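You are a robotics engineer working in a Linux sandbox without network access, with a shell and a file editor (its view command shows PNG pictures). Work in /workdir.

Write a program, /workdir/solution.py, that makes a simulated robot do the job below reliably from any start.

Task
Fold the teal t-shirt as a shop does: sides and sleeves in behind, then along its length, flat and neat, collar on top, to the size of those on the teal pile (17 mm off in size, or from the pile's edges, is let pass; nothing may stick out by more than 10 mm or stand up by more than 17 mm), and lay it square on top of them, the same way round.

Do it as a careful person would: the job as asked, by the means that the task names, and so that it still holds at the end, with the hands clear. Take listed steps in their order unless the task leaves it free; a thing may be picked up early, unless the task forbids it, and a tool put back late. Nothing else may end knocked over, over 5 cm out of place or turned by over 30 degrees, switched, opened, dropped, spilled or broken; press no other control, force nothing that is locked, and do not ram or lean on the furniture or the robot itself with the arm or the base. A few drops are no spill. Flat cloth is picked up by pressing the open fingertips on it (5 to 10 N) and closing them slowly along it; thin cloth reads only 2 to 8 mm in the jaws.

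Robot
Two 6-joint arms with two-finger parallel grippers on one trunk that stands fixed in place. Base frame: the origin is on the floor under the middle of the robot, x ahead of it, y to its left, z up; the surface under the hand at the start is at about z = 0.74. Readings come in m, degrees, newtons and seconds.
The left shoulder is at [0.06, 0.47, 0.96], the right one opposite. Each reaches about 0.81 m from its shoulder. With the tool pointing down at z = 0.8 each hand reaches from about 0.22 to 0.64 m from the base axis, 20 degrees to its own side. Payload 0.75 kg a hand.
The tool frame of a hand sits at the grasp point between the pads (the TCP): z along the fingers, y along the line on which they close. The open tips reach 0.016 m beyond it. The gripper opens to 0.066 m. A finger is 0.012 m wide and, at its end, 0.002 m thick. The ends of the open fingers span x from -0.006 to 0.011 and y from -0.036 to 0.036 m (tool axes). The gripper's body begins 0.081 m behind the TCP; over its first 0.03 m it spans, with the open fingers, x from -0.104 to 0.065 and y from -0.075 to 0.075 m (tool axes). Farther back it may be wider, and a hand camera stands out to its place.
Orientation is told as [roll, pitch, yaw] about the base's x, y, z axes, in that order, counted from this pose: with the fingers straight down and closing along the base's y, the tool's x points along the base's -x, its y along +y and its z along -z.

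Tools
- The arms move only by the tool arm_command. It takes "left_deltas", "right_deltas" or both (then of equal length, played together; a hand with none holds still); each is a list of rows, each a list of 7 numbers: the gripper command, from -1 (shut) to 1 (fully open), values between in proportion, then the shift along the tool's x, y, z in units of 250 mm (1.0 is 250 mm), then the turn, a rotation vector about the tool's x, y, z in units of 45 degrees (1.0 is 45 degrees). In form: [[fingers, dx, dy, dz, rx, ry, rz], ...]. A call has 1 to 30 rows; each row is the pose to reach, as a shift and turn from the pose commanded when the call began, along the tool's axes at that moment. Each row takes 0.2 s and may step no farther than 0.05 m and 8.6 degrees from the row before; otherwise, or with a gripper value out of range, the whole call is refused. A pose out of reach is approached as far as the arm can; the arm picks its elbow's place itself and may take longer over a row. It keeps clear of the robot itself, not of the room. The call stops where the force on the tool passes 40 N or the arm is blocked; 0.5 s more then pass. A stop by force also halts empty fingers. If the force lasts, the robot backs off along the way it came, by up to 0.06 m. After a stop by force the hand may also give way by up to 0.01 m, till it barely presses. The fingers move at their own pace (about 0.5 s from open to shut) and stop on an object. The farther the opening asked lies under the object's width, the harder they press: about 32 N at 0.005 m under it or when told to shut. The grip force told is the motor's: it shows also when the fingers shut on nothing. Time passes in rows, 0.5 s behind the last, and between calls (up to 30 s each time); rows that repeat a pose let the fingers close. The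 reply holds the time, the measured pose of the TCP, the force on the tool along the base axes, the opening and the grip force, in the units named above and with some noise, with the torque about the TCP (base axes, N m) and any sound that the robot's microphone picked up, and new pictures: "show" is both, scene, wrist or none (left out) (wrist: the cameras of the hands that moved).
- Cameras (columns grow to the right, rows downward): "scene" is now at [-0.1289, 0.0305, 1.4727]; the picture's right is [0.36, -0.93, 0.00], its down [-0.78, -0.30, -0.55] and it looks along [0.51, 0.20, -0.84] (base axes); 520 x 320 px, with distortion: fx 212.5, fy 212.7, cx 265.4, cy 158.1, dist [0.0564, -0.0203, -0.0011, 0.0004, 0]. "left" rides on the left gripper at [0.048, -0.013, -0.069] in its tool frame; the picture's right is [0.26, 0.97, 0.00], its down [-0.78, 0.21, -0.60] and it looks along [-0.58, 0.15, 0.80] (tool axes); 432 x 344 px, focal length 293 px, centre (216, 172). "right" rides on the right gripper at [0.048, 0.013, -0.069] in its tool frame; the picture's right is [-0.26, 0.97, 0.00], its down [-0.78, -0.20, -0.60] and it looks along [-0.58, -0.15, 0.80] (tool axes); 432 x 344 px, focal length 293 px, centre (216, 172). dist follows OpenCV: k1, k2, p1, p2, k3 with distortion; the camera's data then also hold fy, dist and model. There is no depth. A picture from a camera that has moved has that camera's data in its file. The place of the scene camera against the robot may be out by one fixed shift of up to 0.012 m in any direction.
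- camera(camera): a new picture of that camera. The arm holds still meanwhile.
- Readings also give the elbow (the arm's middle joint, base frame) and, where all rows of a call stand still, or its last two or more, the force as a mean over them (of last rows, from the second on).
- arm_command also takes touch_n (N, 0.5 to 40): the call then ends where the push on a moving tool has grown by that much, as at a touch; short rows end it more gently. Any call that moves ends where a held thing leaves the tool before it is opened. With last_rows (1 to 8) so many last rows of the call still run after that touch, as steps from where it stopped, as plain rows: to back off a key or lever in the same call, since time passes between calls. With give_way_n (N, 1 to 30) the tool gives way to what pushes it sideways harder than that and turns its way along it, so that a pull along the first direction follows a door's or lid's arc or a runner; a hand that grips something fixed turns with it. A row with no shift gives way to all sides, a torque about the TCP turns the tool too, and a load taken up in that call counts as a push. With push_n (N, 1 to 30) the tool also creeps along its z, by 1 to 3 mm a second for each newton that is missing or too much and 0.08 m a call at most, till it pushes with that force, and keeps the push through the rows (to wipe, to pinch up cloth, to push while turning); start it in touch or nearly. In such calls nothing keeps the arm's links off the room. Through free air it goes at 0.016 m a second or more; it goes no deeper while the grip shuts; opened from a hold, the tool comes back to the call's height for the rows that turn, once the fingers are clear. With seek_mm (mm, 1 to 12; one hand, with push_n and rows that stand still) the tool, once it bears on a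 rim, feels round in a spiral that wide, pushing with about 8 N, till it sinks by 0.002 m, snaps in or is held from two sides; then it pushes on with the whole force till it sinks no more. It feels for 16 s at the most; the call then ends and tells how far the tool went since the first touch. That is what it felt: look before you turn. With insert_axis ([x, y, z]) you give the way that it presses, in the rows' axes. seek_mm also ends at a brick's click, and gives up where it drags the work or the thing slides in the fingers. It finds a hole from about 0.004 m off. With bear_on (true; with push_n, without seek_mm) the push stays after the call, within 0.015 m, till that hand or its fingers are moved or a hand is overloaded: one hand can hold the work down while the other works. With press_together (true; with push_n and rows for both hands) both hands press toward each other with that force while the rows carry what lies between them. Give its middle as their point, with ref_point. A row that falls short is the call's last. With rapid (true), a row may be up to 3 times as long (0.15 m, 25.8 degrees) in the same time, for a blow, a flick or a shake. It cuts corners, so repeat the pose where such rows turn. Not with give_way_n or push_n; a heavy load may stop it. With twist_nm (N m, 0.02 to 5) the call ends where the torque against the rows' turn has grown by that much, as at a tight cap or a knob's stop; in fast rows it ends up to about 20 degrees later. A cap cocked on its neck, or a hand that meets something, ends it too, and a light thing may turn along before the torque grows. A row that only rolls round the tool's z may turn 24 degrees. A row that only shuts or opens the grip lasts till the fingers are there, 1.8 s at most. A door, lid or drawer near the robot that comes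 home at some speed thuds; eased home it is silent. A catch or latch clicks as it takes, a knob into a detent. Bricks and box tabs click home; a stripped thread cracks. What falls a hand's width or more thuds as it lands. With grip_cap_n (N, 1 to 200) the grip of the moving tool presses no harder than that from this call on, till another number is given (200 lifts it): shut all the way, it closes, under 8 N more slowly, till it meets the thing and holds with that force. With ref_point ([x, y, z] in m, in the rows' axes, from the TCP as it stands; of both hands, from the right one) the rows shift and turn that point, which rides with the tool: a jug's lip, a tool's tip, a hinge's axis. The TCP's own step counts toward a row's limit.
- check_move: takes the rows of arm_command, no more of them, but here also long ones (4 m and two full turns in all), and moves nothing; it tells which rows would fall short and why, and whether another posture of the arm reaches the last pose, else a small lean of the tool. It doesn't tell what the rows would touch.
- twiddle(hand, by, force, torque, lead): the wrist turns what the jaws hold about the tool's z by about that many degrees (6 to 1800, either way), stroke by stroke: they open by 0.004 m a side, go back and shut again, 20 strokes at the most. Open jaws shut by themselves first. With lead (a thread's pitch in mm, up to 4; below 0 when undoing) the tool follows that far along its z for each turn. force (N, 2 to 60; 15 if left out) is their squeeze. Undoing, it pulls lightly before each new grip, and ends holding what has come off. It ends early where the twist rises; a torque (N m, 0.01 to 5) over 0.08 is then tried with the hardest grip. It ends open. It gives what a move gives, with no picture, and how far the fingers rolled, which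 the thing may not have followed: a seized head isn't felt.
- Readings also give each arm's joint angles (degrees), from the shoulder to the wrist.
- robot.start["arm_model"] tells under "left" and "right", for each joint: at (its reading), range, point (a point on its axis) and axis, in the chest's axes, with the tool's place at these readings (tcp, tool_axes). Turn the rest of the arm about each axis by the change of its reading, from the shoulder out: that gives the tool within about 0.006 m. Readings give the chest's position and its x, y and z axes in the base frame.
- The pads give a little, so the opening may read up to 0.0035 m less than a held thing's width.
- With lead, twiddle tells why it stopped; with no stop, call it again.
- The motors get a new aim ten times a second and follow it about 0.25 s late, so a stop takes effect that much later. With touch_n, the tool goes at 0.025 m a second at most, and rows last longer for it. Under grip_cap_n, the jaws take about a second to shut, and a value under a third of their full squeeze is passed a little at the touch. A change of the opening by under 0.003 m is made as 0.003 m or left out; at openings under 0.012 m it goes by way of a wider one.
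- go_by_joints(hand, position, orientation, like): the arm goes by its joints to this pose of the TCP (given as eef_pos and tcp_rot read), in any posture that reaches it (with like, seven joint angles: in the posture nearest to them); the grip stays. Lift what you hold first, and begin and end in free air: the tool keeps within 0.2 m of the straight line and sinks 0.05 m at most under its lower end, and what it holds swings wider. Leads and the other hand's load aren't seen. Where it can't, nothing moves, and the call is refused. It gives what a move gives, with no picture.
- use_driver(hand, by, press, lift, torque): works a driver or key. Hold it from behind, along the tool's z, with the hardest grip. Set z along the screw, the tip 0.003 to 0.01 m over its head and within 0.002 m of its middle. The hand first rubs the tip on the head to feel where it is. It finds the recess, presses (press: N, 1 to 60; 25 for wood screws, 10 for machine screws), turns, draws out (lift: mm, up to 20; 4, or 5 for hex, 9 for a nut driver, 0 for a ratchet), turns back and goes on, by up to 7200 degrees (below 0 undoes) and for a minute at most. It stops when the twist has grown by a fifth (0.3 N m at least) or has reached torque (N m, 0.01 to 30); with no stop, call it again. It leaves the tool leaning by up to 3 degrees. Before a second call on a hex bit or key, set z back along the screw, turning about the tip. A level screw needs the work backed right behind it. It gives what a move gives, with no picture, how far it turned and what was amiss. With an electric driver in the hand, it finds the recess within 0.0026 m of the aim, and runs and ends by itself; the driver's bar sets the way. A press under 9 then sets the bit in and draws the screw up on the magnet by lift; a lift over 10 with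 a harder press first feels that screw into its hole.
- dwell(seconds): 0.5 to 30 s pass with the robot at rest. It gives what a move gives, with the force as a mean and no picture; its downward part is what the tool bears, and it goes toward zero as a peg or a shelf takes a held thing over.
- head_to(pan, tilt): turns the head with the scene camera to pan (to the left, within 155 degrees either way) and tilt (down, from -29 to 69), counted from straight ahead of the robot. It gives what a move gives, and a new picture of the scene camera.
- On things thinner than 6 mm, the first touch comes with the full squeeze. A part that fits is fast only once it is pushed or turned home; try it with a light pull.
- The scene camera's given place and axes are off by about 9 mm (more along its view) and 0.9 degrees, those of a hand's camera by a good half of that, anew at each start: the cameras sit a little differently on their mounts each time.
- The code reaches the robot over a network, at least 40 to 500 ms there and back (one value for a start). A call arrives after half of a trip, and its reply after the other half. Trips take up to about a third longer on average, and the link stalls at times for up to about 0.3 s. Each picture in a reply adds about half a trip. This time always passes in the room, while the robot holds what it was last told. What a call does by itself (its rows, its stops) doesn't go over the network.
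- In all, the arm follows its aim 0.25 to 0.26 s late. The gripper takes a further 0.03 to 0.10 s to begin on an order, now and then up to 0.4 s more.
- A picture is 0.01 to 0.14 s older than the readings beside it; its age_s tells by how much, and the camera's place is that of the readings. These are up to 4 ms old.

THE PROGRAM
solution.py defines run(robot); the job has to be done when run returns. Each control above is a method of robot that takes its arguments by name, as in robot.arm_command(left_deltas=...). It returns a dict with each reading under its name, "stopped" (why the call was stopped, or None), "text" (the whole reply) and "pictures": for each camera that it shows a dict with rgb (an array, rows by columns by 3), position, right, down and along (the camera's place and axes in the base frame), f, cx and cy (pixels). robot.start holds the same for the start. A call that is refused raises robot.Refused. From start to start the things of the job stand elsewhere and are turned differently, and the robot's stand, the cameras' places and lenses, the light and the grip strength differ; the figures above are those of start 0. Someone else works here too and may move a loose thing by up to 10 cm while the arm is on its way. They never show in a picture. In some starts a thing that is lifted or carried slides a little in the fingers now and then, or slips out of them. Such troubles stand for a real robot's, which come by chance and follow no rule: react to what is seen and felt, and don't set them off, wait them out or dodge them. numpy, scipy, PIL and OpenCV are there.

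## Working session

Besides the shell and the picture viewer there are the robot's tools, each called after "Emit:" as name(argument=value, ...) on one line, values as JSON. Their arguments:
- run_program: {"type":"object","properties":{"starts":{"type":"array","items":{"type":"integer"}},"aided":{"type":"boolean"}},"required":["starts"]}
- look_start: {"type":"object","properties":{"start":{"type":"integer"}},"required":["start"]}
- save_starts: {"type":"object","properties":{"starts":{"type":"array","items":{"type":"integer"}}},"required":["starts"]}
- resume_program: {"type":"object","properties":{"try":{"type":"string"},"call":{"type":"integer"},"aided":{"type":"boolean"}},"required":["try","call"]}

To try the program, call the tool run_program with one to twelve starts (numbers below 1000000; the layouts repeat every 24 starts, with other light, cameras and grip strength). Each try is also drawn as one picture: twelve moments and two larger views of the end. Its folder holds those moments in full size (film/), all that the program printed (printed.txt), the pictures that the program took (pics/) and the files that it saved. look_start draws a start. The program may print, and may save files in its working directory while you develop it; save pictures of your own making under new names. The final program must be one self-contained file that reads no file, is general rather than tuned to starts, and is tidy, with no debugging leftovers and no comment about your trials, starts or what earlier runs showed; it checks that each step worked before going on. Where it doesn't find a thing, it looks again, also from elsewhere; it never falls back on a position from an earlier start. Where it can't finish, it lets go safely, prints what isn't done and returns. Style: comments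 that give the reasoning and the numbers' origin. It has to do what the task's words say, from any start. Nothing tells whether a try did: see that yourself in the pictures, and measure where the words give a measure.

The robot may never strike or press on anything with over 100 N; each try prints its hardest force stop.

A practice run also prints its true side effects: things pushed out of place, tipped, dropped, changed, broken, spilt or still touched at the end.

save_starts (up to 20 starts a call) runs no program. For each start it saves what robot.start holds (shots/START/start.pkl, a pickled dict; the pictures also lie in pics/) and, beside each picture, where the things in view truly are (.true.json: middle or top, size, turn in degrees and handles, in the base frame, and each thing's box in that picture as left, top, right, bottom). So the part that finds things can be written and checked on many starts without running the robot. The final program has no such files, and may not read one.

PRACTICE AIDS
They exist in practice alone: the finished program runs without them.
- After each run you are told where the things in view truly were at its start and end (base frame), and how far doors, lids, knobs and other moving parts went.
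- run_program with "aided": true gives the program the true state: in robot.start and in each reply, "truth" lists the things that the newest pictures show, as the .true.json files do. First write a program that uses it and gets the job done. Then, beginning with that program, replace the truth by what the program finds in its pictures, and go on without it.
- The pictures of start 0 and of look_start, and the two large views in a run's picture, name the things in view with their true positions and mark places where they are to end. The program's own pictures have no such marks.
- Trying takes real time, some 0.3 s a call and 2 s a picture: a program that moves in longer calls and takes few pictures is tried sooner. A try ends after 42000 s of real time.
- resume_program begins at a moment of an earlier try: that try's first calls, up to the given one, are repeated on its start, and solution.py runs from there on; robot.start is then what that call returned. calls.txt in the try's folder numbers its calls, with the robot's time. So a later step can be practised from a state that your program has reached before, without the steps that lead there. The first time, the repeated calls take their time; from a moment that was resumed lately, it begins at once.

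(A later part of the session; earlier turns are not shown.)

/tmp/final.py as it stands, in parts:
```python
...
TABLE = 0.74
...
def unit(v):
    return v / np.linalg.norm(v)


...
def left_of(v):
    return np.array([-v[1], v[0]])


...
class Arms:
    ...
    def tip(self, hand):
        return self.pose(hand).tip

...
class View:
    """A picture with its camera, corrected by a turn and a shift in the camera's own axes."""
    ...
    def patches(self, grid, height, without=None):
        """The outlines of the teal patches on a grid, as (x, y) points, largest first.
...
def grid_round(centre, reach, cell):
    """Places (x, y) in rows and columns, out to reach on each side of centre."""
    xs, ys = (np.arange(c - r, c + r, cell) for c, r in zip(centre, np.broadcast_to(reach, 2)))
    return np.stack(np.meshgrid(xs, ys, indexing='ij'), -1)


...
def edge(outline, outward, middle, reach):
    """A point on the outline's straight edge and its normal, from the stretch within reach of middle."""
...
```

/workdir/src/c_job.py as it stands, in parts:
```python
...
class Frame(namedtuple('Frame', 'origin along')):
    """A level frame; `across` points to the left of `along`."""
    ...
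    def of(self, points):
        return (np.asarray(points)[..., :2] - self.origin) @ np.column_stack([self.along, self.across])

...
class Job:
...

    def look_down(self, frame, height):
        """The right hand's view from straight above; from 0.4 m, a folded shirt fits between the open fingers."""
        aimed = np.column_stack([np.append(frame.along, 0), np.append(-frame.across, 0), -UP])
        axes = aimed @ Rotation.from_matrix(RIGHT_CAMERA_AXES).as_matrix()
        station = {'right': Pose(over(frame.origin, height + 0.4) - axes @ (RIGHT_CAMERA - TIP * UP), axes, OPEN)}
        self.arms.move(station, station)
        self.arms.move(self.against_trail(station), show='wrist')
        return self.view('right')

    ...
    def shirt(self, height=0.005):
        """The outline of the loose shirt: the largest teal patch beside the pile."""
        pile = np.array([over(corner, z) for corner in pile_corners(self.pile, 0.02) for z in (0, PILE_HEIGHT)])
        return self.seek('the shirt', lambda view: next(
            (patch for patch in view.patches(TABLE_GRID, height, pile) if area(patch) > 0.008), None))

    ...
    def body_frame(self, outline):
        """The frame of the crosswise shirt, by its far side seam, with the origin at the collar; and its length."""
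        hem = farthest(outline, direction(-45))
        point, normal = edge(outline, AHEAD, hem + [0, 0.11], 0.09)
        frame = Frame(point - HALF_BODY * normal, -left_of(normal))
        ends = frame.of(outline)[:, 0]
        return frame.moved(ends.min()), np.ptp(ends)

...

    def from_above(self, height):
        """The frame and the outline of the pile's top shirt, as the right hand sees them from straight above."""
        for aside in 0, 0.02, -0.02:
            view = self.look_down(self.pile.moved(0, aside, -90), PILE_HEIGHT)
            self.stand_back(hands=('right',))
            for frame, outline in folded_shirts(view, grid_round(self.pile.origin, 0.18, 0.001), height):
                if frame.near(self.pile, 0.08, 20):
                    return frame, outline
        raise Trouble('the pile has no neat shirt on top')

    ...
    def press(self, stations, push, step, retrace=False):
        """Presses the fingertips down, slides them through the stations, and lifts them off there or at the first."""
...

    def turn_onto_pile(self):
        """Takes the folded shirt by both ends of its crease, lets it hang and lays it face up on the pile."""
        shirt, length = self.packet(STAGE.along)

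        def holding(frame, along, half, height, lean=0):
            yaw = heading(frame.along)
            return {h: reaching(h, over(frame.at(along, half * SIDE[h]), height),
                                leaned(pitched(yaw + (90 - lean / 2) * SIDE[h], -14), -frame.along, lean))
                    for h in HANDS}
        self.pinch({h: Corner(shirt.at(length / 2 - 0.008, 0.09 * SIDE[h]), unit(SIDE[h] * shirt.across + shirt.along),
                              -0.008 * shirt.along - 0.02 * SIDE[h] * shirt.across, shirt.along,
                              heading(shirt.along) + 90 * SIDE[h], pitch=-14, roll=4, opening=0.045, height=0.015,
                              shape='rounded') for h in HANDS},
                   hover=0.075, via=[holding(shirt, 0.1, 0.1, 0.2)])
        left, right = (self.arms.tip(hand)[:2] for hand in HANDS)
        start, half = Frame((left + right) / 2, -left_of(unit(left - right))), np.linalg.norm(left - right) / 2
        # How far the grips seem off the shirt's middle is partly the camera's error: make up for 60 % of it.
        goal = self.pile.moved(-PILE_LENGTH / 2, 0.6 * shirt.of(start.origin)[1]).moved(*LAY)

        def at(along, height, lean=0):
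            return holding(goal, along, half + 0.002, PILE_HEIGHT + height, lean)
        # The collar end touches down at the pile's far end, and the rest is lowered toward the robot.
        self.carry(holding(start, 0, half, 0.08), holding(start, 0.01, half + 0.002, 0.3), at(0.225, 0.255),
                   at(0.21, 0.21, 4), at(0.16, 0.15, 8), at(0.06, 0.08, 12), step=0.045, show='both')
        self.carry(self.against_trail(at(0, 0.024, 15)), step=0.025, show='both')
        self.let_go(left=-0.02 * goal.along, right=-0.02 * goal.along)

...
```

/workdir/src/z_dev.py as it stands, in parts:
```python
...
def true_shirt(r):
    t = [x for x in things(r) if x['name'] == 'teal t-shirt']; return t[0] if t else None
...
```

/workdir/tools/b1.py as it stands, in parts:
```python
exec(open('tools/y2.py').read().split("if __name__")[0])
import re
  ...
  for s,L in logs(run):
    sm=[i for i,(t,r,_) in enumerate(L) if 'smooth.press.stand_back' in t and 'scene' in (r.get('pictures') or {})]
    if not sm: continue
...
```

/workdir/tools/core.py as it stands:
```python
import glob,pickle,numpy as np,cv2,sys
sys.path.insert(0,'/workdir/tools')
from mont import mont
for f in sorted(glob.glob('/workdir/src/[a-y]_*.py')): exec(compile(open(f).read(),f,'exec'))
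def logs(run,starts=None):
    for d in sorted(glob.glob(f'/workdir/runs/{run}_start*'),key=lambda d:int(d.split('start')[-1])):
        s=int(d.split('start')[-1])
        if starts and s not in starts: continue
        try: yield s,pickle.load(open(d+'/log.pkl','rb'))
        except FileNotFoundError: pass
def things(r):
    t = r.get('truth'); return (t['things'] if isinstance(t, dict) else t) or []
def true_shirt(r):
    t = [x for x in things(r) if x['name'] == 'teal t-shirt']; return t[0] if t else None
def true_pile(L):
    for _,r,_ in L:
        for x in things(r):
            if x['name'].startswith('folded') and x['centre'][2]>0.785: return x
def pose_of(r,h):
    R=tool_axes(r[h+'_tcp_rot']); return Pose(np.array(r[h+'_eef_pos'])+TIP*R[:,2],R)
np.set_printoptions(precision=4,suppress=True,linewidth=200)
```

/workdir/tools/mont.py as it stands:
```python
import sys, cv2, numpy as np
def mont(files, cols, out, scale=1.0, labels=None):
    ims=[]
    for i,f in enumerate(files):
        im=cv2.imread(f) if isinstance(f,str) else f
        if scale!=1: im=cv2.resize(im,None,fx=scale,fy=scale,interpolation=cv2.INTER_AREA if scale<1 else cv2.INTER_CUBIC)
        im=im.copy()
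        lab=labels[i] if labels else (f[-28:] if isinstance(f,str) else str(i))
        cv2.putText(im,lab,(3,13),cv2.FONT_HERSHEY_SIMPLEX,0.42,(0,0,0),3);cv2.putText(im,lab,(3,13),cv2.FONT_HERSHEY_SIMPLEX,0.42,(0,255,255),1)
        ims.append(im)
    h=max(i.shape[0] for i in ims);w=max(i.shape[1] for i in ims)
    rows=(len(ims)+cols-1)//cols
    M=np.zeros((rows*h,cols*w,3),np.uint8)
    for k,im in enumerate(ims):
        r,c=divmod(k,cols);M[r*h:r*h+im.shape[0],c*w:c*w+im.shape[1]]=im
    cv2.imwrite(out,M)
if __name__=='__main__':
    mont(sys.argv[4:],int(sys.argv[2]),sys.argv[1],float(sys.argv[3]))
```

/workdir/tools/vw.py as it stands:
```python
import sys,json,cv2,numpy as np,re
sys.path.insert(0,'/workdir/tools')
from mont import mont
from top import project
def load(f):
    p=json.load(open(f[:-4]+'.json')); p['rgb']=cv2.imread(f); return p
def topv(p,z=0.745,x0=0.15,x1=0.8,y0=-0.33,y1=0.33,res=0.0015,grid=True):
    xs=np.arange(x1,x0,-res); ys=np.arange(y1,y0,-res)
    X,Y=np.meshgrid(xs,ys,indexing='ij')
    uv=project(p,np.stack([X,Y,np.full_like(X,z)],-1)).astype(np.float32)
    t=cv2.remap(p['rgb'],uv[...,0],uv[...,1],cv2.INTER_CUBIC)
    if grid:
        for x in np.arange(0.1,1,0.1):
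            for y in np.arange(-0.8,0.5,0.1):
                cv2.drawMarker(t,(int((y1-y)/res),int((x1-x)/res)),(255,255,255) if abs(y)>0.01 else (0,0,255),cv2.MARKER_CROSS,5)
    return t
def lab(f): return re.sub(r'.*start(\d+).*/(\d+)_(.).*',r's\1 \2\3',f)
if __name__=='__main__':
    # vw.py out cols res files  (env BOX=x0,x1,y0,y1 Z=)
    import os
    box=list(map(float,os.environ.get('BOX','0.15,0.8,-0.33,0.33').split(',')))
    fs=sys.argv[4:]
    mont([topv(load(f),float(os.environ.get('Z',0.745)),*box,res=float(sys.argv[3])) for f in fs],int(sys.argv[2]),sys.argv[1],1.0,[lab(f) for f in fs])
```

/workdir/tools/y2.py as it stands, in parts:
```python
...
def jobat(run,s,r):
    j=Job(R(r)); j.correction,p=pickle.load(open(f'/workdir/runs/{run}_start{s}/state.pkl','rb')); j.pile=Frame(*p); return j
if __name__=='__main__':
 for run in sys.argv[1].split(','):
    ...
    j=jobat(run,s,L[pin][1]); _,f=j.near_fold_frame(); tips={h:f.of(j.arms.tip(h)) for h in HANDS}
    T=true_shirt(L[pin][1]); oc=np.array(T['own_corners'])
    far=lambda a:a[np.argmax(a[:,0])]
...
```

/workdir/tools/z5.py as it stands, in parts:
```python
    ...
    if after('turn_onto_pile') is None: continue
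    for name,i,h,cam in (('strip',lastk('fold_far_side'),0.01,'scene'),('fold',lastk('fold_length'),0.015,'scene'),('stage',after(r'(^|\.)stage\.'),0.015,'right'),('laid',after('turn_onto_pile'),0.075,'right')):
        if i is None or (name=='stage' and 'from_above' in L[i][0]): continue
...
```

View /tmp/a.png

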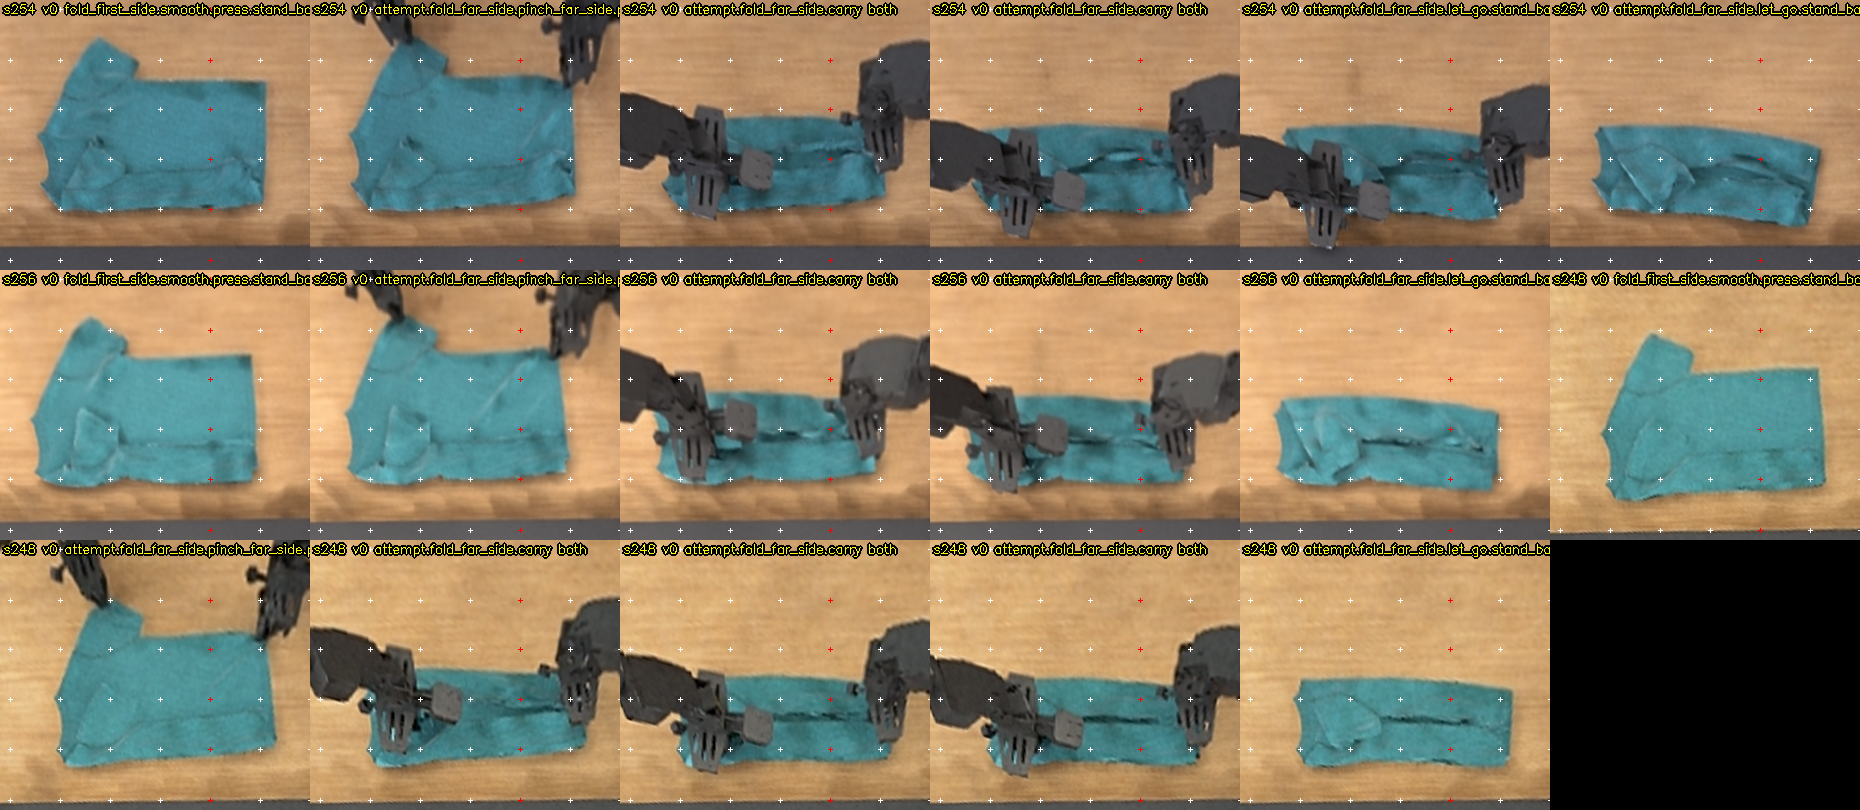

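```bash
cd /workdir && cat > tools/b2.py <<'EOF'
exec(open('tools/y2.py').read().split("if __name__")[0])
import re
mm=lambda v:np.round(1000*np.asarray(v)).astype(int).tolist()
for run in sys.argv[1].split(','):
  for s,L in logs(run):
    corr=pickle.load(open(f'/workdir/runs/{run}_start{s}/state.pkl','rb'))[0]
    def lastk(p): 
        k=[i for i,(t,r,_) in enumerate(L) if re.search(p,t)]; return k[-1] if k else None
    if lastk('turn_onto_pile') is None or lastk(r'pat') is None: continue
    sm=[i for i,(t,r,_) in enumerate(L) if 'smooth.press.stand_back' in t and 'scene' in (r.get('pictures') or {})][-1]
    r=L[sm][1]; j=jobat(run,s,r); o=j.shirt(); f,l=j.body_frame(o)
    rim=f.rim(o,-1,[0.04,0.07,0.1,0.15,0.2])
    T=true_shirt(r); oc=np.array(T['own_corners']); ni=2+np.argmin(oc[2:,0]); fi=5-ni
    g=Frame(np.array(T['neck'][:2]),f.along)
    row=[mm([*g.of(oc[ni]),oc[ni][2]-TABLE])]
    downs=[i for i,(t,r,_) in enumerate(L) if 'look_down' in t and 'right' in (r.get('pictures') or {})]
    for name,i,h in (('stage',[i for i in downs if i>lastk(r'(^|\.)stage\.')][:1],0.015),('laid',[i for i in downs if i>lastk('turn_onto_pile')][:1],0.075)):
        if not i or (name=='stage' and 'from_above' in L[i[0]][0]): row.append(None); continue
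        i=i[0]
        V=View(L[i][1]['pictures']['right'],corr['right']); T=true_shirt(L[i][1]); c=np.array(T['corners'])[:,:2]; m=c.mean(0)
        g=Frame(m,unit(np.array(T['neck'][:2])-m))
        o=np.concatenate([o for o in V.patches(grid_round(m,0.27,0.001),h) if (np.abs(g.of(o.mean(0)))<(0.12,0.09)).all()])
        (l,ln),(r_,rn)=(edge(o,k*g.across,g.origin,0.08) for k in (1,-1)); g=Frame((l+r_)/2,-left_of(unit(ln-rn)))
        oc=np.array(T['own_corners']); sg=(1 if name=='laid' else -1); q=Frame(np.array(T['neck'][:2]),g.along).of(oc)*(-1,sg)
        row.append((name,mm(np.ptp(g.of(o)[:,1])),'near',mm(q[ni]),'far',mm(q[fi]),'hem',mm(q[:2,0])))
    print(run,s,'rim',mm(rim),*row)
EOF
python3 tools/b2.py 085,086,087,088
```

```text
Traceback (most recent call last):
  File "/workdir/tools/b2.py", line 6, in <module>
    corr=pickle.load(open(f'/workdir/runs/{run}_start{s}/state.pkl','rb'))[0]
                     ~~~~^^^^^^^^^^^^^^^^^^^^^^^^^^^^^^^^^^^^^^^^^^^^^^^^
FileNotFoundError: [Errno 2] No such file or directory: '/workdir/runs/085_start184/state.pkl'
```

```bash
cd /workdir && ls runs | cut -c1-3 | uniq -c | tail -14 | tr '\n' ' '; python3 tools/b2.py 086,087,088
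```

```text
      1 075       1 076       4 077       1 078       1 079       1 080       1 081       1 082       1 083      12 084       1 085      12 086      12 087      12 088 086 200 rim [73, 72, 71, 69, 71] [106, 57, 12] ('stage', 191, 'near', [112, 42], 'far', [77, -13], 'hem', [-4, -25]) ('laid', 196, 'near', [117, 55], 'far', [69, -5], 'hem', [33, 29])
086 201 rim [78, 80, 82, 73, 69] [68, 67, 13] ('stage', 176, 'near', [65, 64], 'far', [95, -58], 'hem', [-18, -2]) ('laid', 183, 'near', [50, 60], 'far', [83, -57], 'hem', [-11, 29])
086 202 rim [93, 94, 94, 91, 92] [67, 47, 9] ('stage', 180, 'near', [69, 21], 'far', [110, -54], 'hem', [-17, -11]) ('laid', 189, 'near', [62, 28], 'far', [104, -53], 'hem', [-2, 21])
086 203 rim [79, 81, 79, 75, 77] [78, 61, 8] ('stage', 182, 'near', [81, 62], 'far', [82, -62], 'hem', [-10, -3]) ('laid', 213, 'near', [67, 61], 'far', [60, -41], 'hem', [8, 20])
086 204 rim [67, 71, 75, 65, 69] [67, 51, 11] ('stage', 185, 'near', [63, 52], 'far', [81, -68], 'hem', [-9, 29]) ('laid', 203, 'near', [55, 44], 'far', [73, -57], 'hem', [-1, 42])
086 205 rim [67, 74, 76, 74, 71] [74, 68, 8] ('stage', 192, 'near', [74, 71], 'far', [105, -24], 'hem', [-2, 15]) ('laid', 204, 'near', [64, 66], 'far', [98, -28], 'hem', [14, 17])
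086 206 rim [73, 85, 85, 80, 69] [90, 59, 17] ('stage', 185, 'near', [99, 21], 'far', [109, -58], 'hem', [7, 27]) ('laid', 178, 'near', [81, 24], 'far', [92, -65], 'hem', [33, 23])
086 208 rim [77, 77, 77, 75, 74] [84, 53, 12] ('stage', 177, 'near', [87, 55], 'far', [100, -67], 'hem', [3, 5]) ('laid', 190, 'near', [73, 44], 'far', [94, -64], 'hem', [28, 34])
086 209 rim [79, 79, 81, 78, 74] [102, 48, 5] ('stage', 181, 'near', [103, 41], 'far', [84, -65], 'hem', [-2, 2]) ('laid', 201, 'near', [79, 38], 'far', [77, -56], 'hem', [7, 31])
086 210 rim [83, 79, 74, 66, 59] [69, 55, 5] ('stage', 200, 'near', [75, 43], 'far', [112, -39], 'hem', [-29, -3]) ('laid', 228, 'near', [42, 47], 'far', [106, -37], 'hem', [14, 3])
086 211 rim [75, 78, 77, 74, 75] [80, 72, 12] ('stage', 194, 'near', [69, 76], 'far', [94, -57], 'hem', [-3, -1]) ('laid', 204, 'near', [67, 57], 'far', [75, -65], 'hem', [19, 29])
087 216 rim [59, 61, 63, 59, 54] [114, 54, 5] ('stage', 195, 'near', [113, 50], 'far', [69, -24], 'hem', [-4, -10]) ('laid', 205, 'near', [69, 65], 'far', [73, -5], 'hem', [13, 30])
087 217 rim [59, 73, 67, 54, 59] [86, 25, 11] ('stage', 206, 'near', [87, 16], 'far', [59, -28], 'hem', [-9, 5]) ('laid', 212, 'near', [54, 1], 'far', [69, -36], 'hem', [31, 14])
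087 218 rim [77, 84, 85, 82, 74] [120, 16, 5] ('stage', 182, 'near', [118, 11], 'far', [105, -64], 'hem', [-5, 17]) ('laid', 200, 'near', [86, 15], 'far', [87, -54], 'hem', [17, 38])
087 219 rim [70, 69, 70, 58, 52] [80, 48, 5] ('stage', 183, 'near', [83, 46], 'far', [76, -37], 'hem', [1, 2]) ('laid', 209, 'near', [59, 52], 'far', [81, -24], 'hem', [15, 25])
087 224 rim [89, 87, 82, 70, 67] [80, 49, 5] ('stage', 187, 'near', [83, 41], 'far', [89, -18], 'hem', [-18, 5]) ('laid', 205, 'near', [62, 51], 'far', [100, -28], 'hem', [9, 32])
087 225 rim [99, 98, 97, 93, 88] [65, 44, 10] ('stage', 189, 'near', [68, 38], 'far', [87, -71], 'hem', [-17, -14]) ('laid', 200, 'near', [49, 30], 'far', [92, -63], 'hem', [11, 49])
087 227 rim [54, 60, 61, 61, 56] [72, 59, 8] ('stage', 192, 'near', [68, 58], 'far', [62, -25], 'hem', [4, 9]) ('laid', 206, 'near', [63, 63], 'far', [68, -5], 'hem', [15, 33])
087 228 rim [87, 86, 86, 83, 80] [88, 28, 8] ('stage', 183, 'near', [86, 25], 'far', [86, -56], 'hem', [-4, 2]) ('laid', 197, 'near', [72, 10], 'far', [89, -48], 'hem', [30, 29])
087 230 rim [74, 78, 80, 74, 70] [115, 39, 5] ('stage', 179, 'near', [112, 39], 'far', [96, -66], 'hem', [0, 17]) ('laid', 175, 'near', [67, 50], 'far', [78, -62], 'hem', [22, 46])
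087 231 rim [67, 72, 73, 70, 67] [73, 54, 7] ('stage', 185, 'near', [70, 60], 'far', [71, -44], 'hem', [-2, 4]) ('laid', 210, 'near', [54, 55], 'far', [68, -40], 'hem', [28, 18])
087 234 rim [70, 68, 70, 68, 53] [69, 77, 8] ('stage', 188, 'near', [70, 76], 'far', [76, -22], 'hem', [-9, -9]) ('laid', 196, 'near', [49, 66], 'far', [83, -26], 'hem', [25, 16])
087 235 rim [69, 74, 73, 67, 58] [85, 58, 13] ('stage', 187, 'near', [80, 60], 'far', [82, -29], 'hem', [-13, 7]) ('laid', 194, 'near', [77, 60], 'far', [72, -7], 'hem', [4, 32])
088 242 rim [92, 91, 88, 78, 67] [92, 41, 5] ('stage', 182, 'near', [87, 29], 'far', [107, -86], 'hem', [-3, 10]) ('laid', 200, 'near', [39, 23], 'far', [96, -77], 'hem', [16, 29])
088 243 rim [84, 83, 83, 79, 75] [94, 39, 5] ('stage', 177, 'near', [96, 34], 'far', [93, -67], 'hem', [-13, -10]) ('laid', 200, 'near', [68, 40], 'far', [93, -48], 'hem', [-3, 38])
088 245 rim [67, 73, 74, 70, 73] [86, 62, 7] ('stage', 184, 'near', [83, 64], 'far', [84, -52], 'hem', [9, -6]) ('laid', 201, 'near', [69, 70], 'far', [64, -36], 'hem', [4, 10])
088 248 rim [82, 85, 79, 74, 75] [81, 60, 6] ('stage', 185, 'near', [83, 63], 'far', [84, -63], 'hem', [-20, -5]) ('laid', 205, 'near', [58, 59], 'far', [70, -61], 'hem', [19, 26])
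088 249 rim [74, 78, 81, 78, 75] [79, 61, 5] ('stage', 179, 'near', [76, 65], 'far', [90, -65], 'hem', [-12, 17]) ('laid', 186, 'near', [63, 66], 'far', [79, -56], 'hem', [-2, 11])
088 251 rim [84, 86, 85, 73, 66] [59, 53, 7] ('stage', 198, 'near', [55, 51], 'far', [69, -60], 'hem', [-16, 24]) ('laid', 205, 'near', [47, 51], 'far', [46, -40], 'hem', [-8, 24])
088 253 rim [76, 83, 84, 78, 73] [84, 39, 5] ('stage', 180, 'near', [83, 41], 'far', [89, -56], 'hem', [-5, 12]) ('laid', 201, 'near', [41, 11], 'far', [78, -63], 'hem', [10, 12])
088 255 rim [78, 81, 79, 76, 74] [76, 41, 7] ('stage', 179, 'near', [72, 42], 'far', [94, -72], 'hem', [-22, -19]) ('laid', 238, 'near', [15, -43], 'far', [61, -60], 'hem', [-10, 1])
088 257 rim [73, 94, 89, 75, 73] [83, 21, 5] ('stage', 205, 'near', [76, -3], 'far', [67, -64], 'hem', [20, 59]) ('laid', 217, 'near', [61, 16], 'far', [69, -19], 'hem', [42, 91])
```

```bash
cd /workdir && python3 - <<'EOF'
exec(open('tools/core.py').read())
for s,L in logs('088',[248,249,255]):
    for t,r,c in L[::-1]:
        if true_shirt(r) and 'return' not in t:
            print(s,t); 
            for x in things(r): print('   ',x)
            break
EOF
ls runs/088_start248 runs/088_start248/film; cat runs/088_start248/*.json 2>/dev/null | head -30
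```

```text
248 lay_on_pile.from_above.stand_back right
    {'name': 'teal t-shirt', 'centre': [0.367, -0.202, 0.815], 'corners': [[0.26, -0.147, 0.812], [0.281, -0.295, 0.812], [0.477, -0.281, 0.811], [0.439, -0.085, 0.801]], 'top_z': 0.835, 'own_corners': [[0.444, -0.137, 0.804], [0.452, -0.231, 0.809], [0.405, -0.142, 0.821], [0.413, -0.263, 0.814]], 'lies_open': 0.27, 'neck': [0.472, -0.191, 0.804]}
    {'name': 'folded teal t-shirt', 'centre': [0.376, -0.201, 0.792], 'size': [0.189, 0.229, 0.021], 'yaw': -81.0, 'tilt': 0, 'foot_top_z': [0.782, 0.802]}
    {'name': 'folded teal t-shirt', 'centre': [0.385, -0.204, 0.771], 'size': [0.189, 0.229, 0.021], 'yaw': -79.0, 'tilt': 0, 'foot_top_z': [0.758, 0.783]}
249 lay_on_pile.from_above.stand_back right
    {'name': 'teal t-shirt', 'centre': [0.371, -0.179, 0.813], 'corners': [[0.273, -0.1, 0.808], [0.274, -0.262, 0.819], [0.476, -0.254, 0.812], [0.47, -0.087, 0.803]], 'top_z': 0.832, 'own_corners': [[0.481, -0.125, 0.808], [0.471, -0.216, 0.81], [0.416, -0.119, 0.819], [0.404, -0.242, 0.812]], 'lies_open': 0.26, 'neck': [0.481, -0.183, 0.805]}
    {'name': 'folded teal t-shirt', 'centre': [0.374, -0.176, 0.792], 'size': [0.189, 0.229, 0.021], 'yaw': -85.0, 'tilt': 0, 'foot_top_z': [0.782, 0.802]}
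255 give_up.put_down.let_go.stand_back both
    {'name': 'teal t-shirt', 'centre': [0.388, -0.176, 0.811], 'corners': [[0.278, -0.094, 0.812], [0.294, -0.262, 0.816], [0.47, -0.297, 0.804], [0.484, -0.069, 0.793]], 'top_z': 0.832, 'own_corners': [[0.496, -0.108, 0.81], [0.488, -0.258, 0.788], [0.473, -0.192, 0.81], [0.427, -0.21, 0.807]], 'lies_open': 0.32, 'neck': [0.487, -0.149, 0.809]}
    {'name': 'folded teal t-shirt', 'centre': [0.38, -0.18, 0.792], 'size': [0.189, 0.229, 0.021], 'yaw': -88.0, 'tilt': 0, 'foot_top_z': [0.782, 0.802]}
runs/088_start248:
calls.txt
film
film.png
home.pkl
log.pkl
log.txt
pics
printed.txt
solution.py
state.pkl

runs/088_start248/film:
00_0s.png
01_17s.png
02_79s.png
03_115s.png
04_156s.png
05_196s.png
06_242s.png
07_274s.png
08_313s.png
09_343s.png
10_375s.png
11_392s.png
```

```bash
cd /workdir && python3 - <<'EOF'
exec(open('tools/core.py').read())
for s,L in logs('088',[257]):
    for i,(t,r,c) in enumerate(L):
        if 'return' in t or 'fetch' in t:
            p=pose_of(r,'right'); S=sorted([x for x in things(r) if x['name'].startswith('fold')],key=lambda x:-x['centre'][2])
            print(i,t[-40:],p.tip,r['right_tcp_rot'],r['right_contact_force'],[(x['centre'],x['yaw']+90) for x in S],r['stopped'] or '')
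EOF
python3 tools/pics.py /tmp/a.png 4 0.9 088 's:return_pile' 257
```

```text
71 fetch_pile.drag_pile.slide.press right [ 0.5134 -0.5649  0.8073] [1.6, -0.3, 6.2] [-0.5, 0.3, 1.2] [([0.503, -0.567, 0.792], 6.0), ([0.509, -0.569, 0.771], 7.0), ([0.514, -0.564, 0.75], 4.0)] 
72 fetch_pile.drag_pile.slide.press! right [ 0.4926 -0.5046  0.7957] [0.8, -1.5, 4.9] [2.8, -5.0, 9.5] [([0.481, -0.506, 0.789], 6.0), ([0.487, -0.507, 0.771], 7.0), ([0.492, -0.503, 0.75], 4.0)] 
73 e.drag_pile.slide.press.stand_back right [ 0.2982 -0.4422  1.1093] [1.2, -23.1, 19.8] [-0.2, 0.0, -2.0] [([0.477, -0.501, 0.792], 6.0), ([0.483, -0.503, 0.771], 7.0), ([0.488, -0.498, 0.75], 5.0)] 
74 fetch_pile.drag_pile.slide.press right [ 0.474  -0.492   0.8124] [0.6, 1.2, 7.5] [0.7, -0.2, -0.1] [([0.477, -0.501, 0.792], 6.0), ([0.483, -0.503, 0.771], 7.0), ([0.488, -0.498, 0.75], 5.0)] 
75 fetch_pile.drag_pile.slide.press! right [ 0.4536 -0.4311  0.7958] [0.0, 0.3, 6.0] [3.2, -4.4, 10.7] [([0.455, -0.44, 0.789], 6.0), ([0.462, -0.441, 0.771], 7.0), ([0.467, -0.436, 0.75], 5.0)] 
76 e.drag_pile.slide.press.stand_back right [ 0.2953 -0.4417  1.1072] [1.1, -23.1, 20.6] [-0.3, 0.8, -1.2] [([0.452, -0.437, 0.792], 6.0), ([0.458, -0.438, 0.771], 7.0), ([0.463, -0.433, 0.75], 5.0)] 
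77 fetch_pile.drag_pile.slide.press right [ 0.4486 -0.4315  0.8111] [0.3, 0.8, 7.0] [0.1, 0.2, 0.6] [([0.452, -0.437, 0.792], 6.0), ([0.458, -0.438, 0.771], 7.0), ([0.463, -0.433, 0.75], 5.0)] 
78 fetch_pile.drag_pile.slide.press! right [ 0.4314 -0.3643  0.7958] [-0.1, 0.0, 6.4] [2.8, -4.0, 10.0] [([0.433, -0.369, 0.789], 7.0), ([0.439, -0.371, 0.771], 8.0), ([0.444, -0.366, 0.75], 5.0)] 
79 e.drag_pile.slide.press.stand_back right [ 0.2938 -0.446   1.1096] [1.1, -23.3, 19.9] [0.1, 0.2, -2.6] [([0.43, -0.368, 0.792], 7.0), ([0.436, -0.369, 0.771], 8.0), ([0.441, -0.364, 0.75], 5.0)] 
80 fetch_pile.drag_pile.slide.press right [ 0.4244 -0.3656  0.8112] [0.5, 0.5, 7.4] [-0.8, 0.1, 1.0] [([0.43, -0.368, 0.792], 7.0), ([0.436, -0.369, 0.771], 8.0), ([0.441, -0.364, 0.75], 5.0)] 
81 fetch_pile.drag_pile.slide.press! right [ 0.4032 -0.2985  0.796 ] [0.0, 0.3, 6.6] [-0.1, -5.5, 9.7] [([0.409, -0.301, 0.789], 6.0), ([0.415, -0.303, 0.771], 7.0), ([0.421, -0.299, 0.75], 5.0)] 
82 e.drag_pile.slide.press.stand_back right [ 0.2966 -0.4413  1.1074] [1.1, -23.5, 20.2] [-0.2, -1.0, -0.4] [([0.406, -0.3, 0.792], 6.0), ([0.412, -0.302, 0.771], 8.0), ([0.418, -0.297, 0.75], 5.0)] 
83 fetch_pile.drag_pile.slide.press right [ 0.4042 -0.2957  0.8142] [0.2, 0.4, 7.3] [0.4, -0.1, 0.2] [([0.406, -0.3, 0.792], 6.0), ([0.412, -0.302, 0.771], 8.0), ([0.418, -0.297, 0.75], 5.0)] 
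84 fetch_pile.drag_pile.slide.press! right [ 0.386  -0.2283  0.7961] [0.0, 0.0, 6.4] [-1.0, -6.1, 10.6] [([0.387, -0.233, 0.789], 7.0), ([0.394, -0.235, 0.771], 8.0), ([0.399, -0.231, 0.75], 5.0)] 
85 e.drag_pile.slide.press.stand_back right [ 0.2977 -0.4443  1.1067] [1.0, -23.4, 20.2] [0.3, -0.5, -1.1] [([0.384, -0.232, 0.792], 7.0), ([0.391, -0.235, 0.771], 8.0), ([0.396, -0.23, 0.75], 6.0)] 
86 fetch_pile.drag_pile.slide.press right [ 0.3817 -0.2244  0.8112] [0.2, 0.4, 8.1] [-0.4, 0.4, 0.4] [([0.384, -0.232, 0.792], 7.0), ([0.391, -0.235, 0.771], 8.0), ([0.396, -0.23, 0.75], 6.0)] 
87 fetch_pile.drag_pile.slide.press! right [ 0.3731 -0.1785  0.7962] [0.1, 0.1, 7.6] [0.0, -5.0, 9.5] [([0.375, -0.187, 0.789], 7.0), ([0.382, -0.19, 0.771], 8.0), ([0.387, -0.185, 0.75], 6.0)] 
88 e.drag_pile.slide.press.stand_back right [ 0.2973 -0.4424  1.1074] [0.8, -23.7, 19.9] [-0.9, 0.1, -2.1] [([0.373, -0.187, 0.792], 7.0), ([0.381, -0.19, 0.771], 8.0)] 
119 ive_up.return_pile.push_pile.press right [ 0.3593 -0.0536  0.7541] [1.4, -25.4, -82.5] [0.0, 0.4, 0.3] [([0.373, -0.187, 0.792], 7.0), ([0.381, -0.19, 0.771], 8.0), ([0.387, -0.185, 0.75], 6.0)] 
120 ve_up.return_pile.push_pile.press! right [ 0.3676 -0.1649  0.7452] [-1.0, -27.1, -81.7] [2.2, 4.2, -0.7] [([0.381, -0.255, 0.792], 4.0), ([0.389, -0.255, 0.771], 6.0), ([0.394, -0.25, 0.75], 4.0)] 
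121 rn_pile.push_pile.press.stand_back right [ 0.2994 -0.4585  1.1163] [1.4, -25.0, 19.1] [-0.1, -0.1, -2.1] [([0.381, -0.256, 0.792], 4.0), ([0.389, -0.256, 0.771], 6.0), ([0.394, -0.251, 0.75], 4.0)] 
122 ive_up.return_pile.push_pile.press right [ 0.3366 -0.1248  0.7706] [0.8, -25.3, -85.7] [0.3, 0.5, 0.0] [([0.381, -0.256, 0.792], 4.0), ([0.389, -0.256, 0.771], 6.0), ([0.394, -0.251, 0.75], 4.0)] 
123 ve_up.return_pile.push_pile.press! right [ 0.3494 -0.3535  0.7456] [0.6, -25.7, -46.6] [0.7, 1.8, -1.2] [([0.439, -0.392, 0.792], 40.0), ([0.445, -0.395, 0.771], 42.0), ([0.445, -0.387, 0.75], 40.0)] 
124 rn_pile.push_pile.press.stand_back right [ 0.3103 -0.3537  1.0504] [0.1, -25.8, -12.5] [1.1, 1.2, 1.0] [([0.439, -0.392, 0.792], 40.0), ([0.445, -0.395, 0.771], 42.0), ([0.445, -0.387, 0.75], 40.0)] 
125 rn_pile.push_pile.press.stand_back right [ 0.2942 -0.4557  1.116 ] [0.4, -24.9, 19.6] [0.0, -0.4, -1.0] [([0.439, -0.392, 0.792], 40.0), ([0.445, -0.395, 0.771], 42.0), ([0.445, -0.387, 0.75], 40.0)] 
126 ive_up.return_pile.push_pile.press right [ 0.3761 -0.2734  0.7659] [0.8, -26.0, -48.4] [-0.3, 0.9, -0.3] [([0.439, -0.392, 0.792], 40.0), ([0.445, -0.395, 0.771], 42.0), ([0.445, -0.387, 0.75], 40.0)] 
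127 ve_up.return_pile.push_pile.press! right [ 0.5401 -0.4662  0.7653] [-0.3, -25.3, -86.3] [-3.0, 1.0, 0.7] [([0.505, -0.558, 0.792], -4.0), ([0.511, -0.561, 0.761], -1.0), ([0.51, -0.5, 0.75], 9.0)] 
128 ve_up.return_pile.push_pile.press! right [ 0.5403 -0.4663  0.765 ] [-0.3, -25.3, -86.3] [-2.8, 1.6, 1.2] [([0.505, -0.558, 0.792], -4.0), ([0.511, -0.561, 0.761], -1.0), ([0.51, -0.5, 0.75], 9.0)] 
129 rn_pile.push_pile.press.stand_back right [ 0.2991 -0.4532  1.114 ] [-0.1, -24.8, 19.7] [-0.2, 1.4, -1.6] [([0.504, -0.556, 0.792], -4.0), ([0.51, -0.559, 0.761], -1.0), ([0.508, -0.497, 0.75], 10.0)] 
```

View /tmp/a.png

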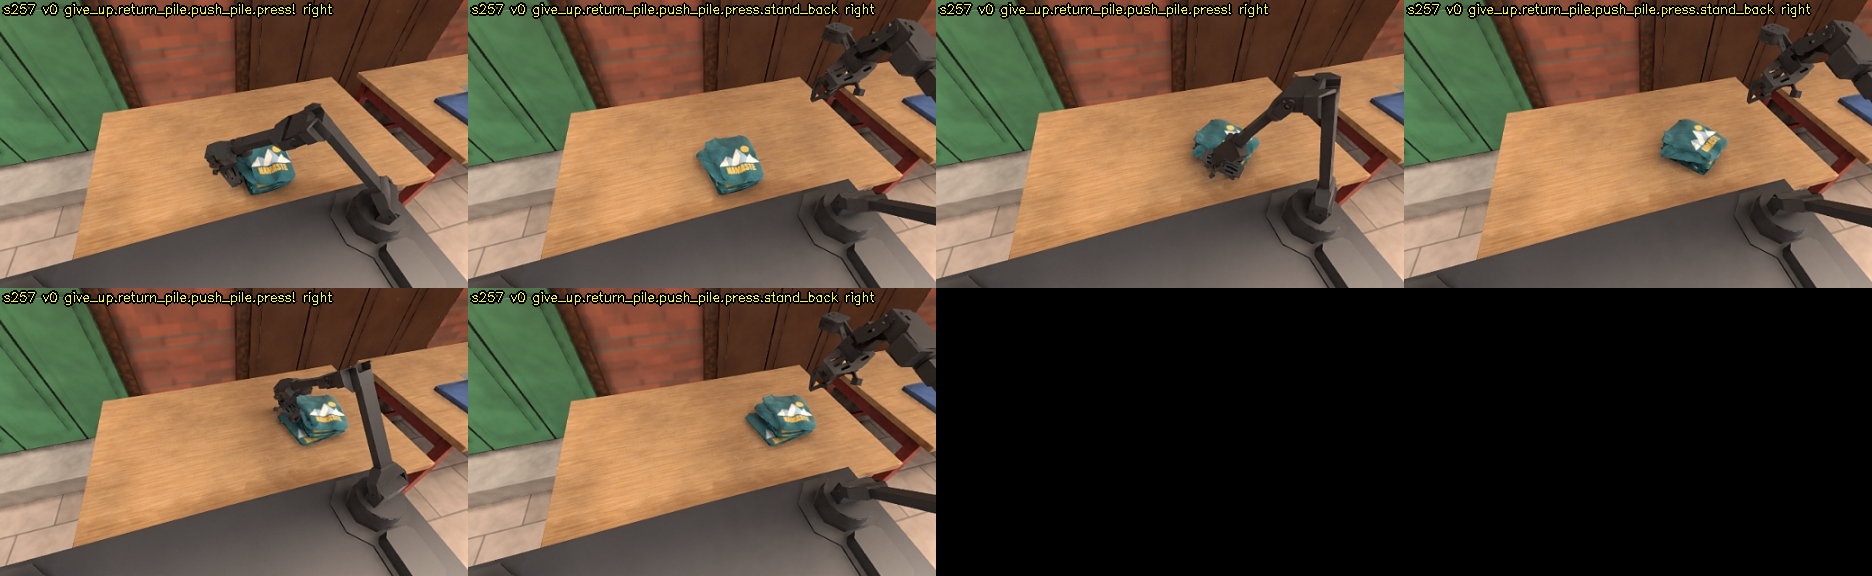

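```bash
cd /workdir && python3 - <<'EOF'
exec(open('tools/core.py').read())
mm=lambda v:round(1000*(v-0.74))
for run in '084','086','087','088':
  for s,L in logs(run):
    out=[]
    for i,(t,r,c) in enumerate(L):
        if 'push_pile.press' in t and 'stand_back' not in t or ('push' in t and t.split()[0].endswith(('press','press!'))):
            p=pose_of(r,'right'); out.append(('|' if '!' not in t else '')+str(mm(p.tip[2])))
    S=[sorted([x for x in things(r) if x['name'].startswith('fold')],key=lambda x:-x['centre'][2]) for t,r,c in L[-3:]]
    S=max(S,key=len); 
    print(run,s,' '.join(out),'  slabs',[np.round(1000*(np.array(x['centre'][:2])-S[0]['centre'][:2])).astype(int).tolist() for x in S[1:]])
EOF
grep -n "push_n\|2, 0.015" -r exp/*.py | tail -5
```

```text
084 184    slabs [[-3, -4], [4, -2]]
084 185    slabs [[6, -2], [11, 3]]
084 186 |13 3 |28 3 3   slabs [[4, -12], [9, -9]]
084 187 |15 4 |29 2   slabs [[6, -6], [9, 3]]
084 192 |18 4 |26 5 |18 6   slabs [[7, -1], [11, 5]]
084 193 |15 4 |25 4 4   slabs [[7, -8], [10, -4]]
084 194 |14 7 7 |24 7   slabs [[-1, -5], [7, -2]]
084 195    slabs [[7, -5], [10, 5]]
084 196 |12 2 |26 3 3 |22 20   slabs [[9, -10], [11, 0]]
084 197    slabs [[6, -3], [10, 6]]
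084 198    slabs [[6, -8], [7, 0]]
084 199    slabs [[-1, -8]]
086 200 |24 8 |28 7   slabs [[6, -11], [11, -7]]
086 201 |14 6 5 |26 5 5 |21 6 |24 24   slabs [[3, -10], [8, -9]]
086 202 |21 5 |25 5 |25 6   slabs [[-2, -5], [5, -2]]
086 203 |22 3 |29 3   slabs [[7, -7], [10, -2]]
086 204 |26 6 |23 13 |20 7 |21 7   slabs [[5, -5], [6, 5]]
086 205 |21 2 |26 2 |21 1   slabs [[-2, -3], [5, 0]]
086 206 |23 3 |23 4 |19 3   slabs [[0, -9], [6, -6]]
086 207    slabs []
086 208 |20 6 |26 4 |23 4   slabs [[-3, -5], [3, -3]]
086 209 |19 5 |33 9 6 |25 19   slabs [[8, -7], [9, 0]]
086 210 |21 4 |27 4 |26 3   slabs [[7, -1], [12, 6]]
086 211 |16 2 |25 2   slabs [[7, -7], [10, 1]]
087 216 |13 4 |28 4 |22 5 |18 6   slabs [[2, -14], [7, -12]]
087 217 |15 4 |25 4 4   slabs [[8, -6], [12, -1]]
087 218 |18 7 7 |24 7 7   slabs [[-2, -6], [5, -5]]
087 219 |13 5 5 |25 6   slabs [[7, -2], [11, 4]]
087 224 |17 9 |30 6   slabs [[8, -3], [11, 6]]
087 225 |16 6 |27 5 5 |25 25   slabs [[5, -16], [11, -10]]
087 227 |17 4 |30 3   slabs [[4, -4], [9, 0]]
087 228 |14 6 |26 7 |23 7   slabs [[6, -4], [9, 6]]
087 230 |15 4 |23 3 4 |26 4 |26 6   slabs [[0, -8], [7, -4]]
087 231 |11 7 7 |19 6 |23 22 |22 23 |22 11   slabs [[6, 4], [-11, 5]]
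087 234 |13 5 |26 4 3   slabs [[5, -13], [10, -10]]
087 235 |21 2 |27 2   slabs [[7, -8], [10, 0]]
088 242 |16 7 7 |23 7   slabs [[0, -4], [8, -1]]
088 243 |25 6 6 |24 6   slabs [[7, -2], [11, 4]]
088 245 |17 4 5 |25 6 |25 5   slabs [[8, -2], [11, 3]]
088 248 |17 9 |27 7 |27 7 |22 6 |22 7 |21 5 |23 7   slabs [[10, 1], [14, 4]]
088 249 |14 5 5 |23 5 5 |25 8 |26 21   slabs [[-5, -6], [0, -6]]
088 251 |14 3 |24 3   slabs [[8, -4], [13, 0]]
088 252    slabs [[2, -14], [8, -7]]
088 253 |16 3 |28 1 |19 8 |23 2   slabs [[-1, -2], [5, -2]]
088 254    slabs [[-2, -4], [5, -2]]
088 255 |16 7 |24 9 9 |29 25   slabs [[7, -8], [15, -2]]
088 256    slabs [[-3, -4], [5, -2]]
088 257 |14 5 |31 6 |26 25 25   slabs [[6, -3], [5, 58]]
exp/q4.py:15:        j.arms.move(*[{'right':p}]*9,push_n=10,show='scene',bear_on=True); rep('dwell')
exp/q4.py:17:            a=j.arms.aim['right']; j.arms.move({'right':a._replace(tip=a.tip+[0.006,0.022,0])},push_n=10,show='scene',bear_on=True); rep(k)
exp/r1.py:28:    arms.move(*[pose(Q['opening'],0.009)]*5,*[pose(Q['opening']*s,0.009,0.0006*(i%2==0)) for i,s in enumerate((0.8,0.62,0.46,0.3,0.15,0,0,0))],push_n=Q['push'],show='both')
exp/r2.py:28:    arms.move(*[pose(Q['opening'],0.009)]*5,*[pose(Q['opening']*s,0.009,0.0006*(i%2==0)) for i,s in enumerate((0.8,0.62,0.46,0.3,0.15,0,0,0))],push_n=Q['push'],show='both')
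exp/s1.py:32:    arms.move(*[pose(Q['opening'],0.009)]*5,*[pose(Q['opening']*s,0.009,0.0006*(i%2==0)) for i,s in enumerate((0.8,0.62,0.46,0.3,0.15,0,0,0))],push_n=Q['push'],show='both')
```

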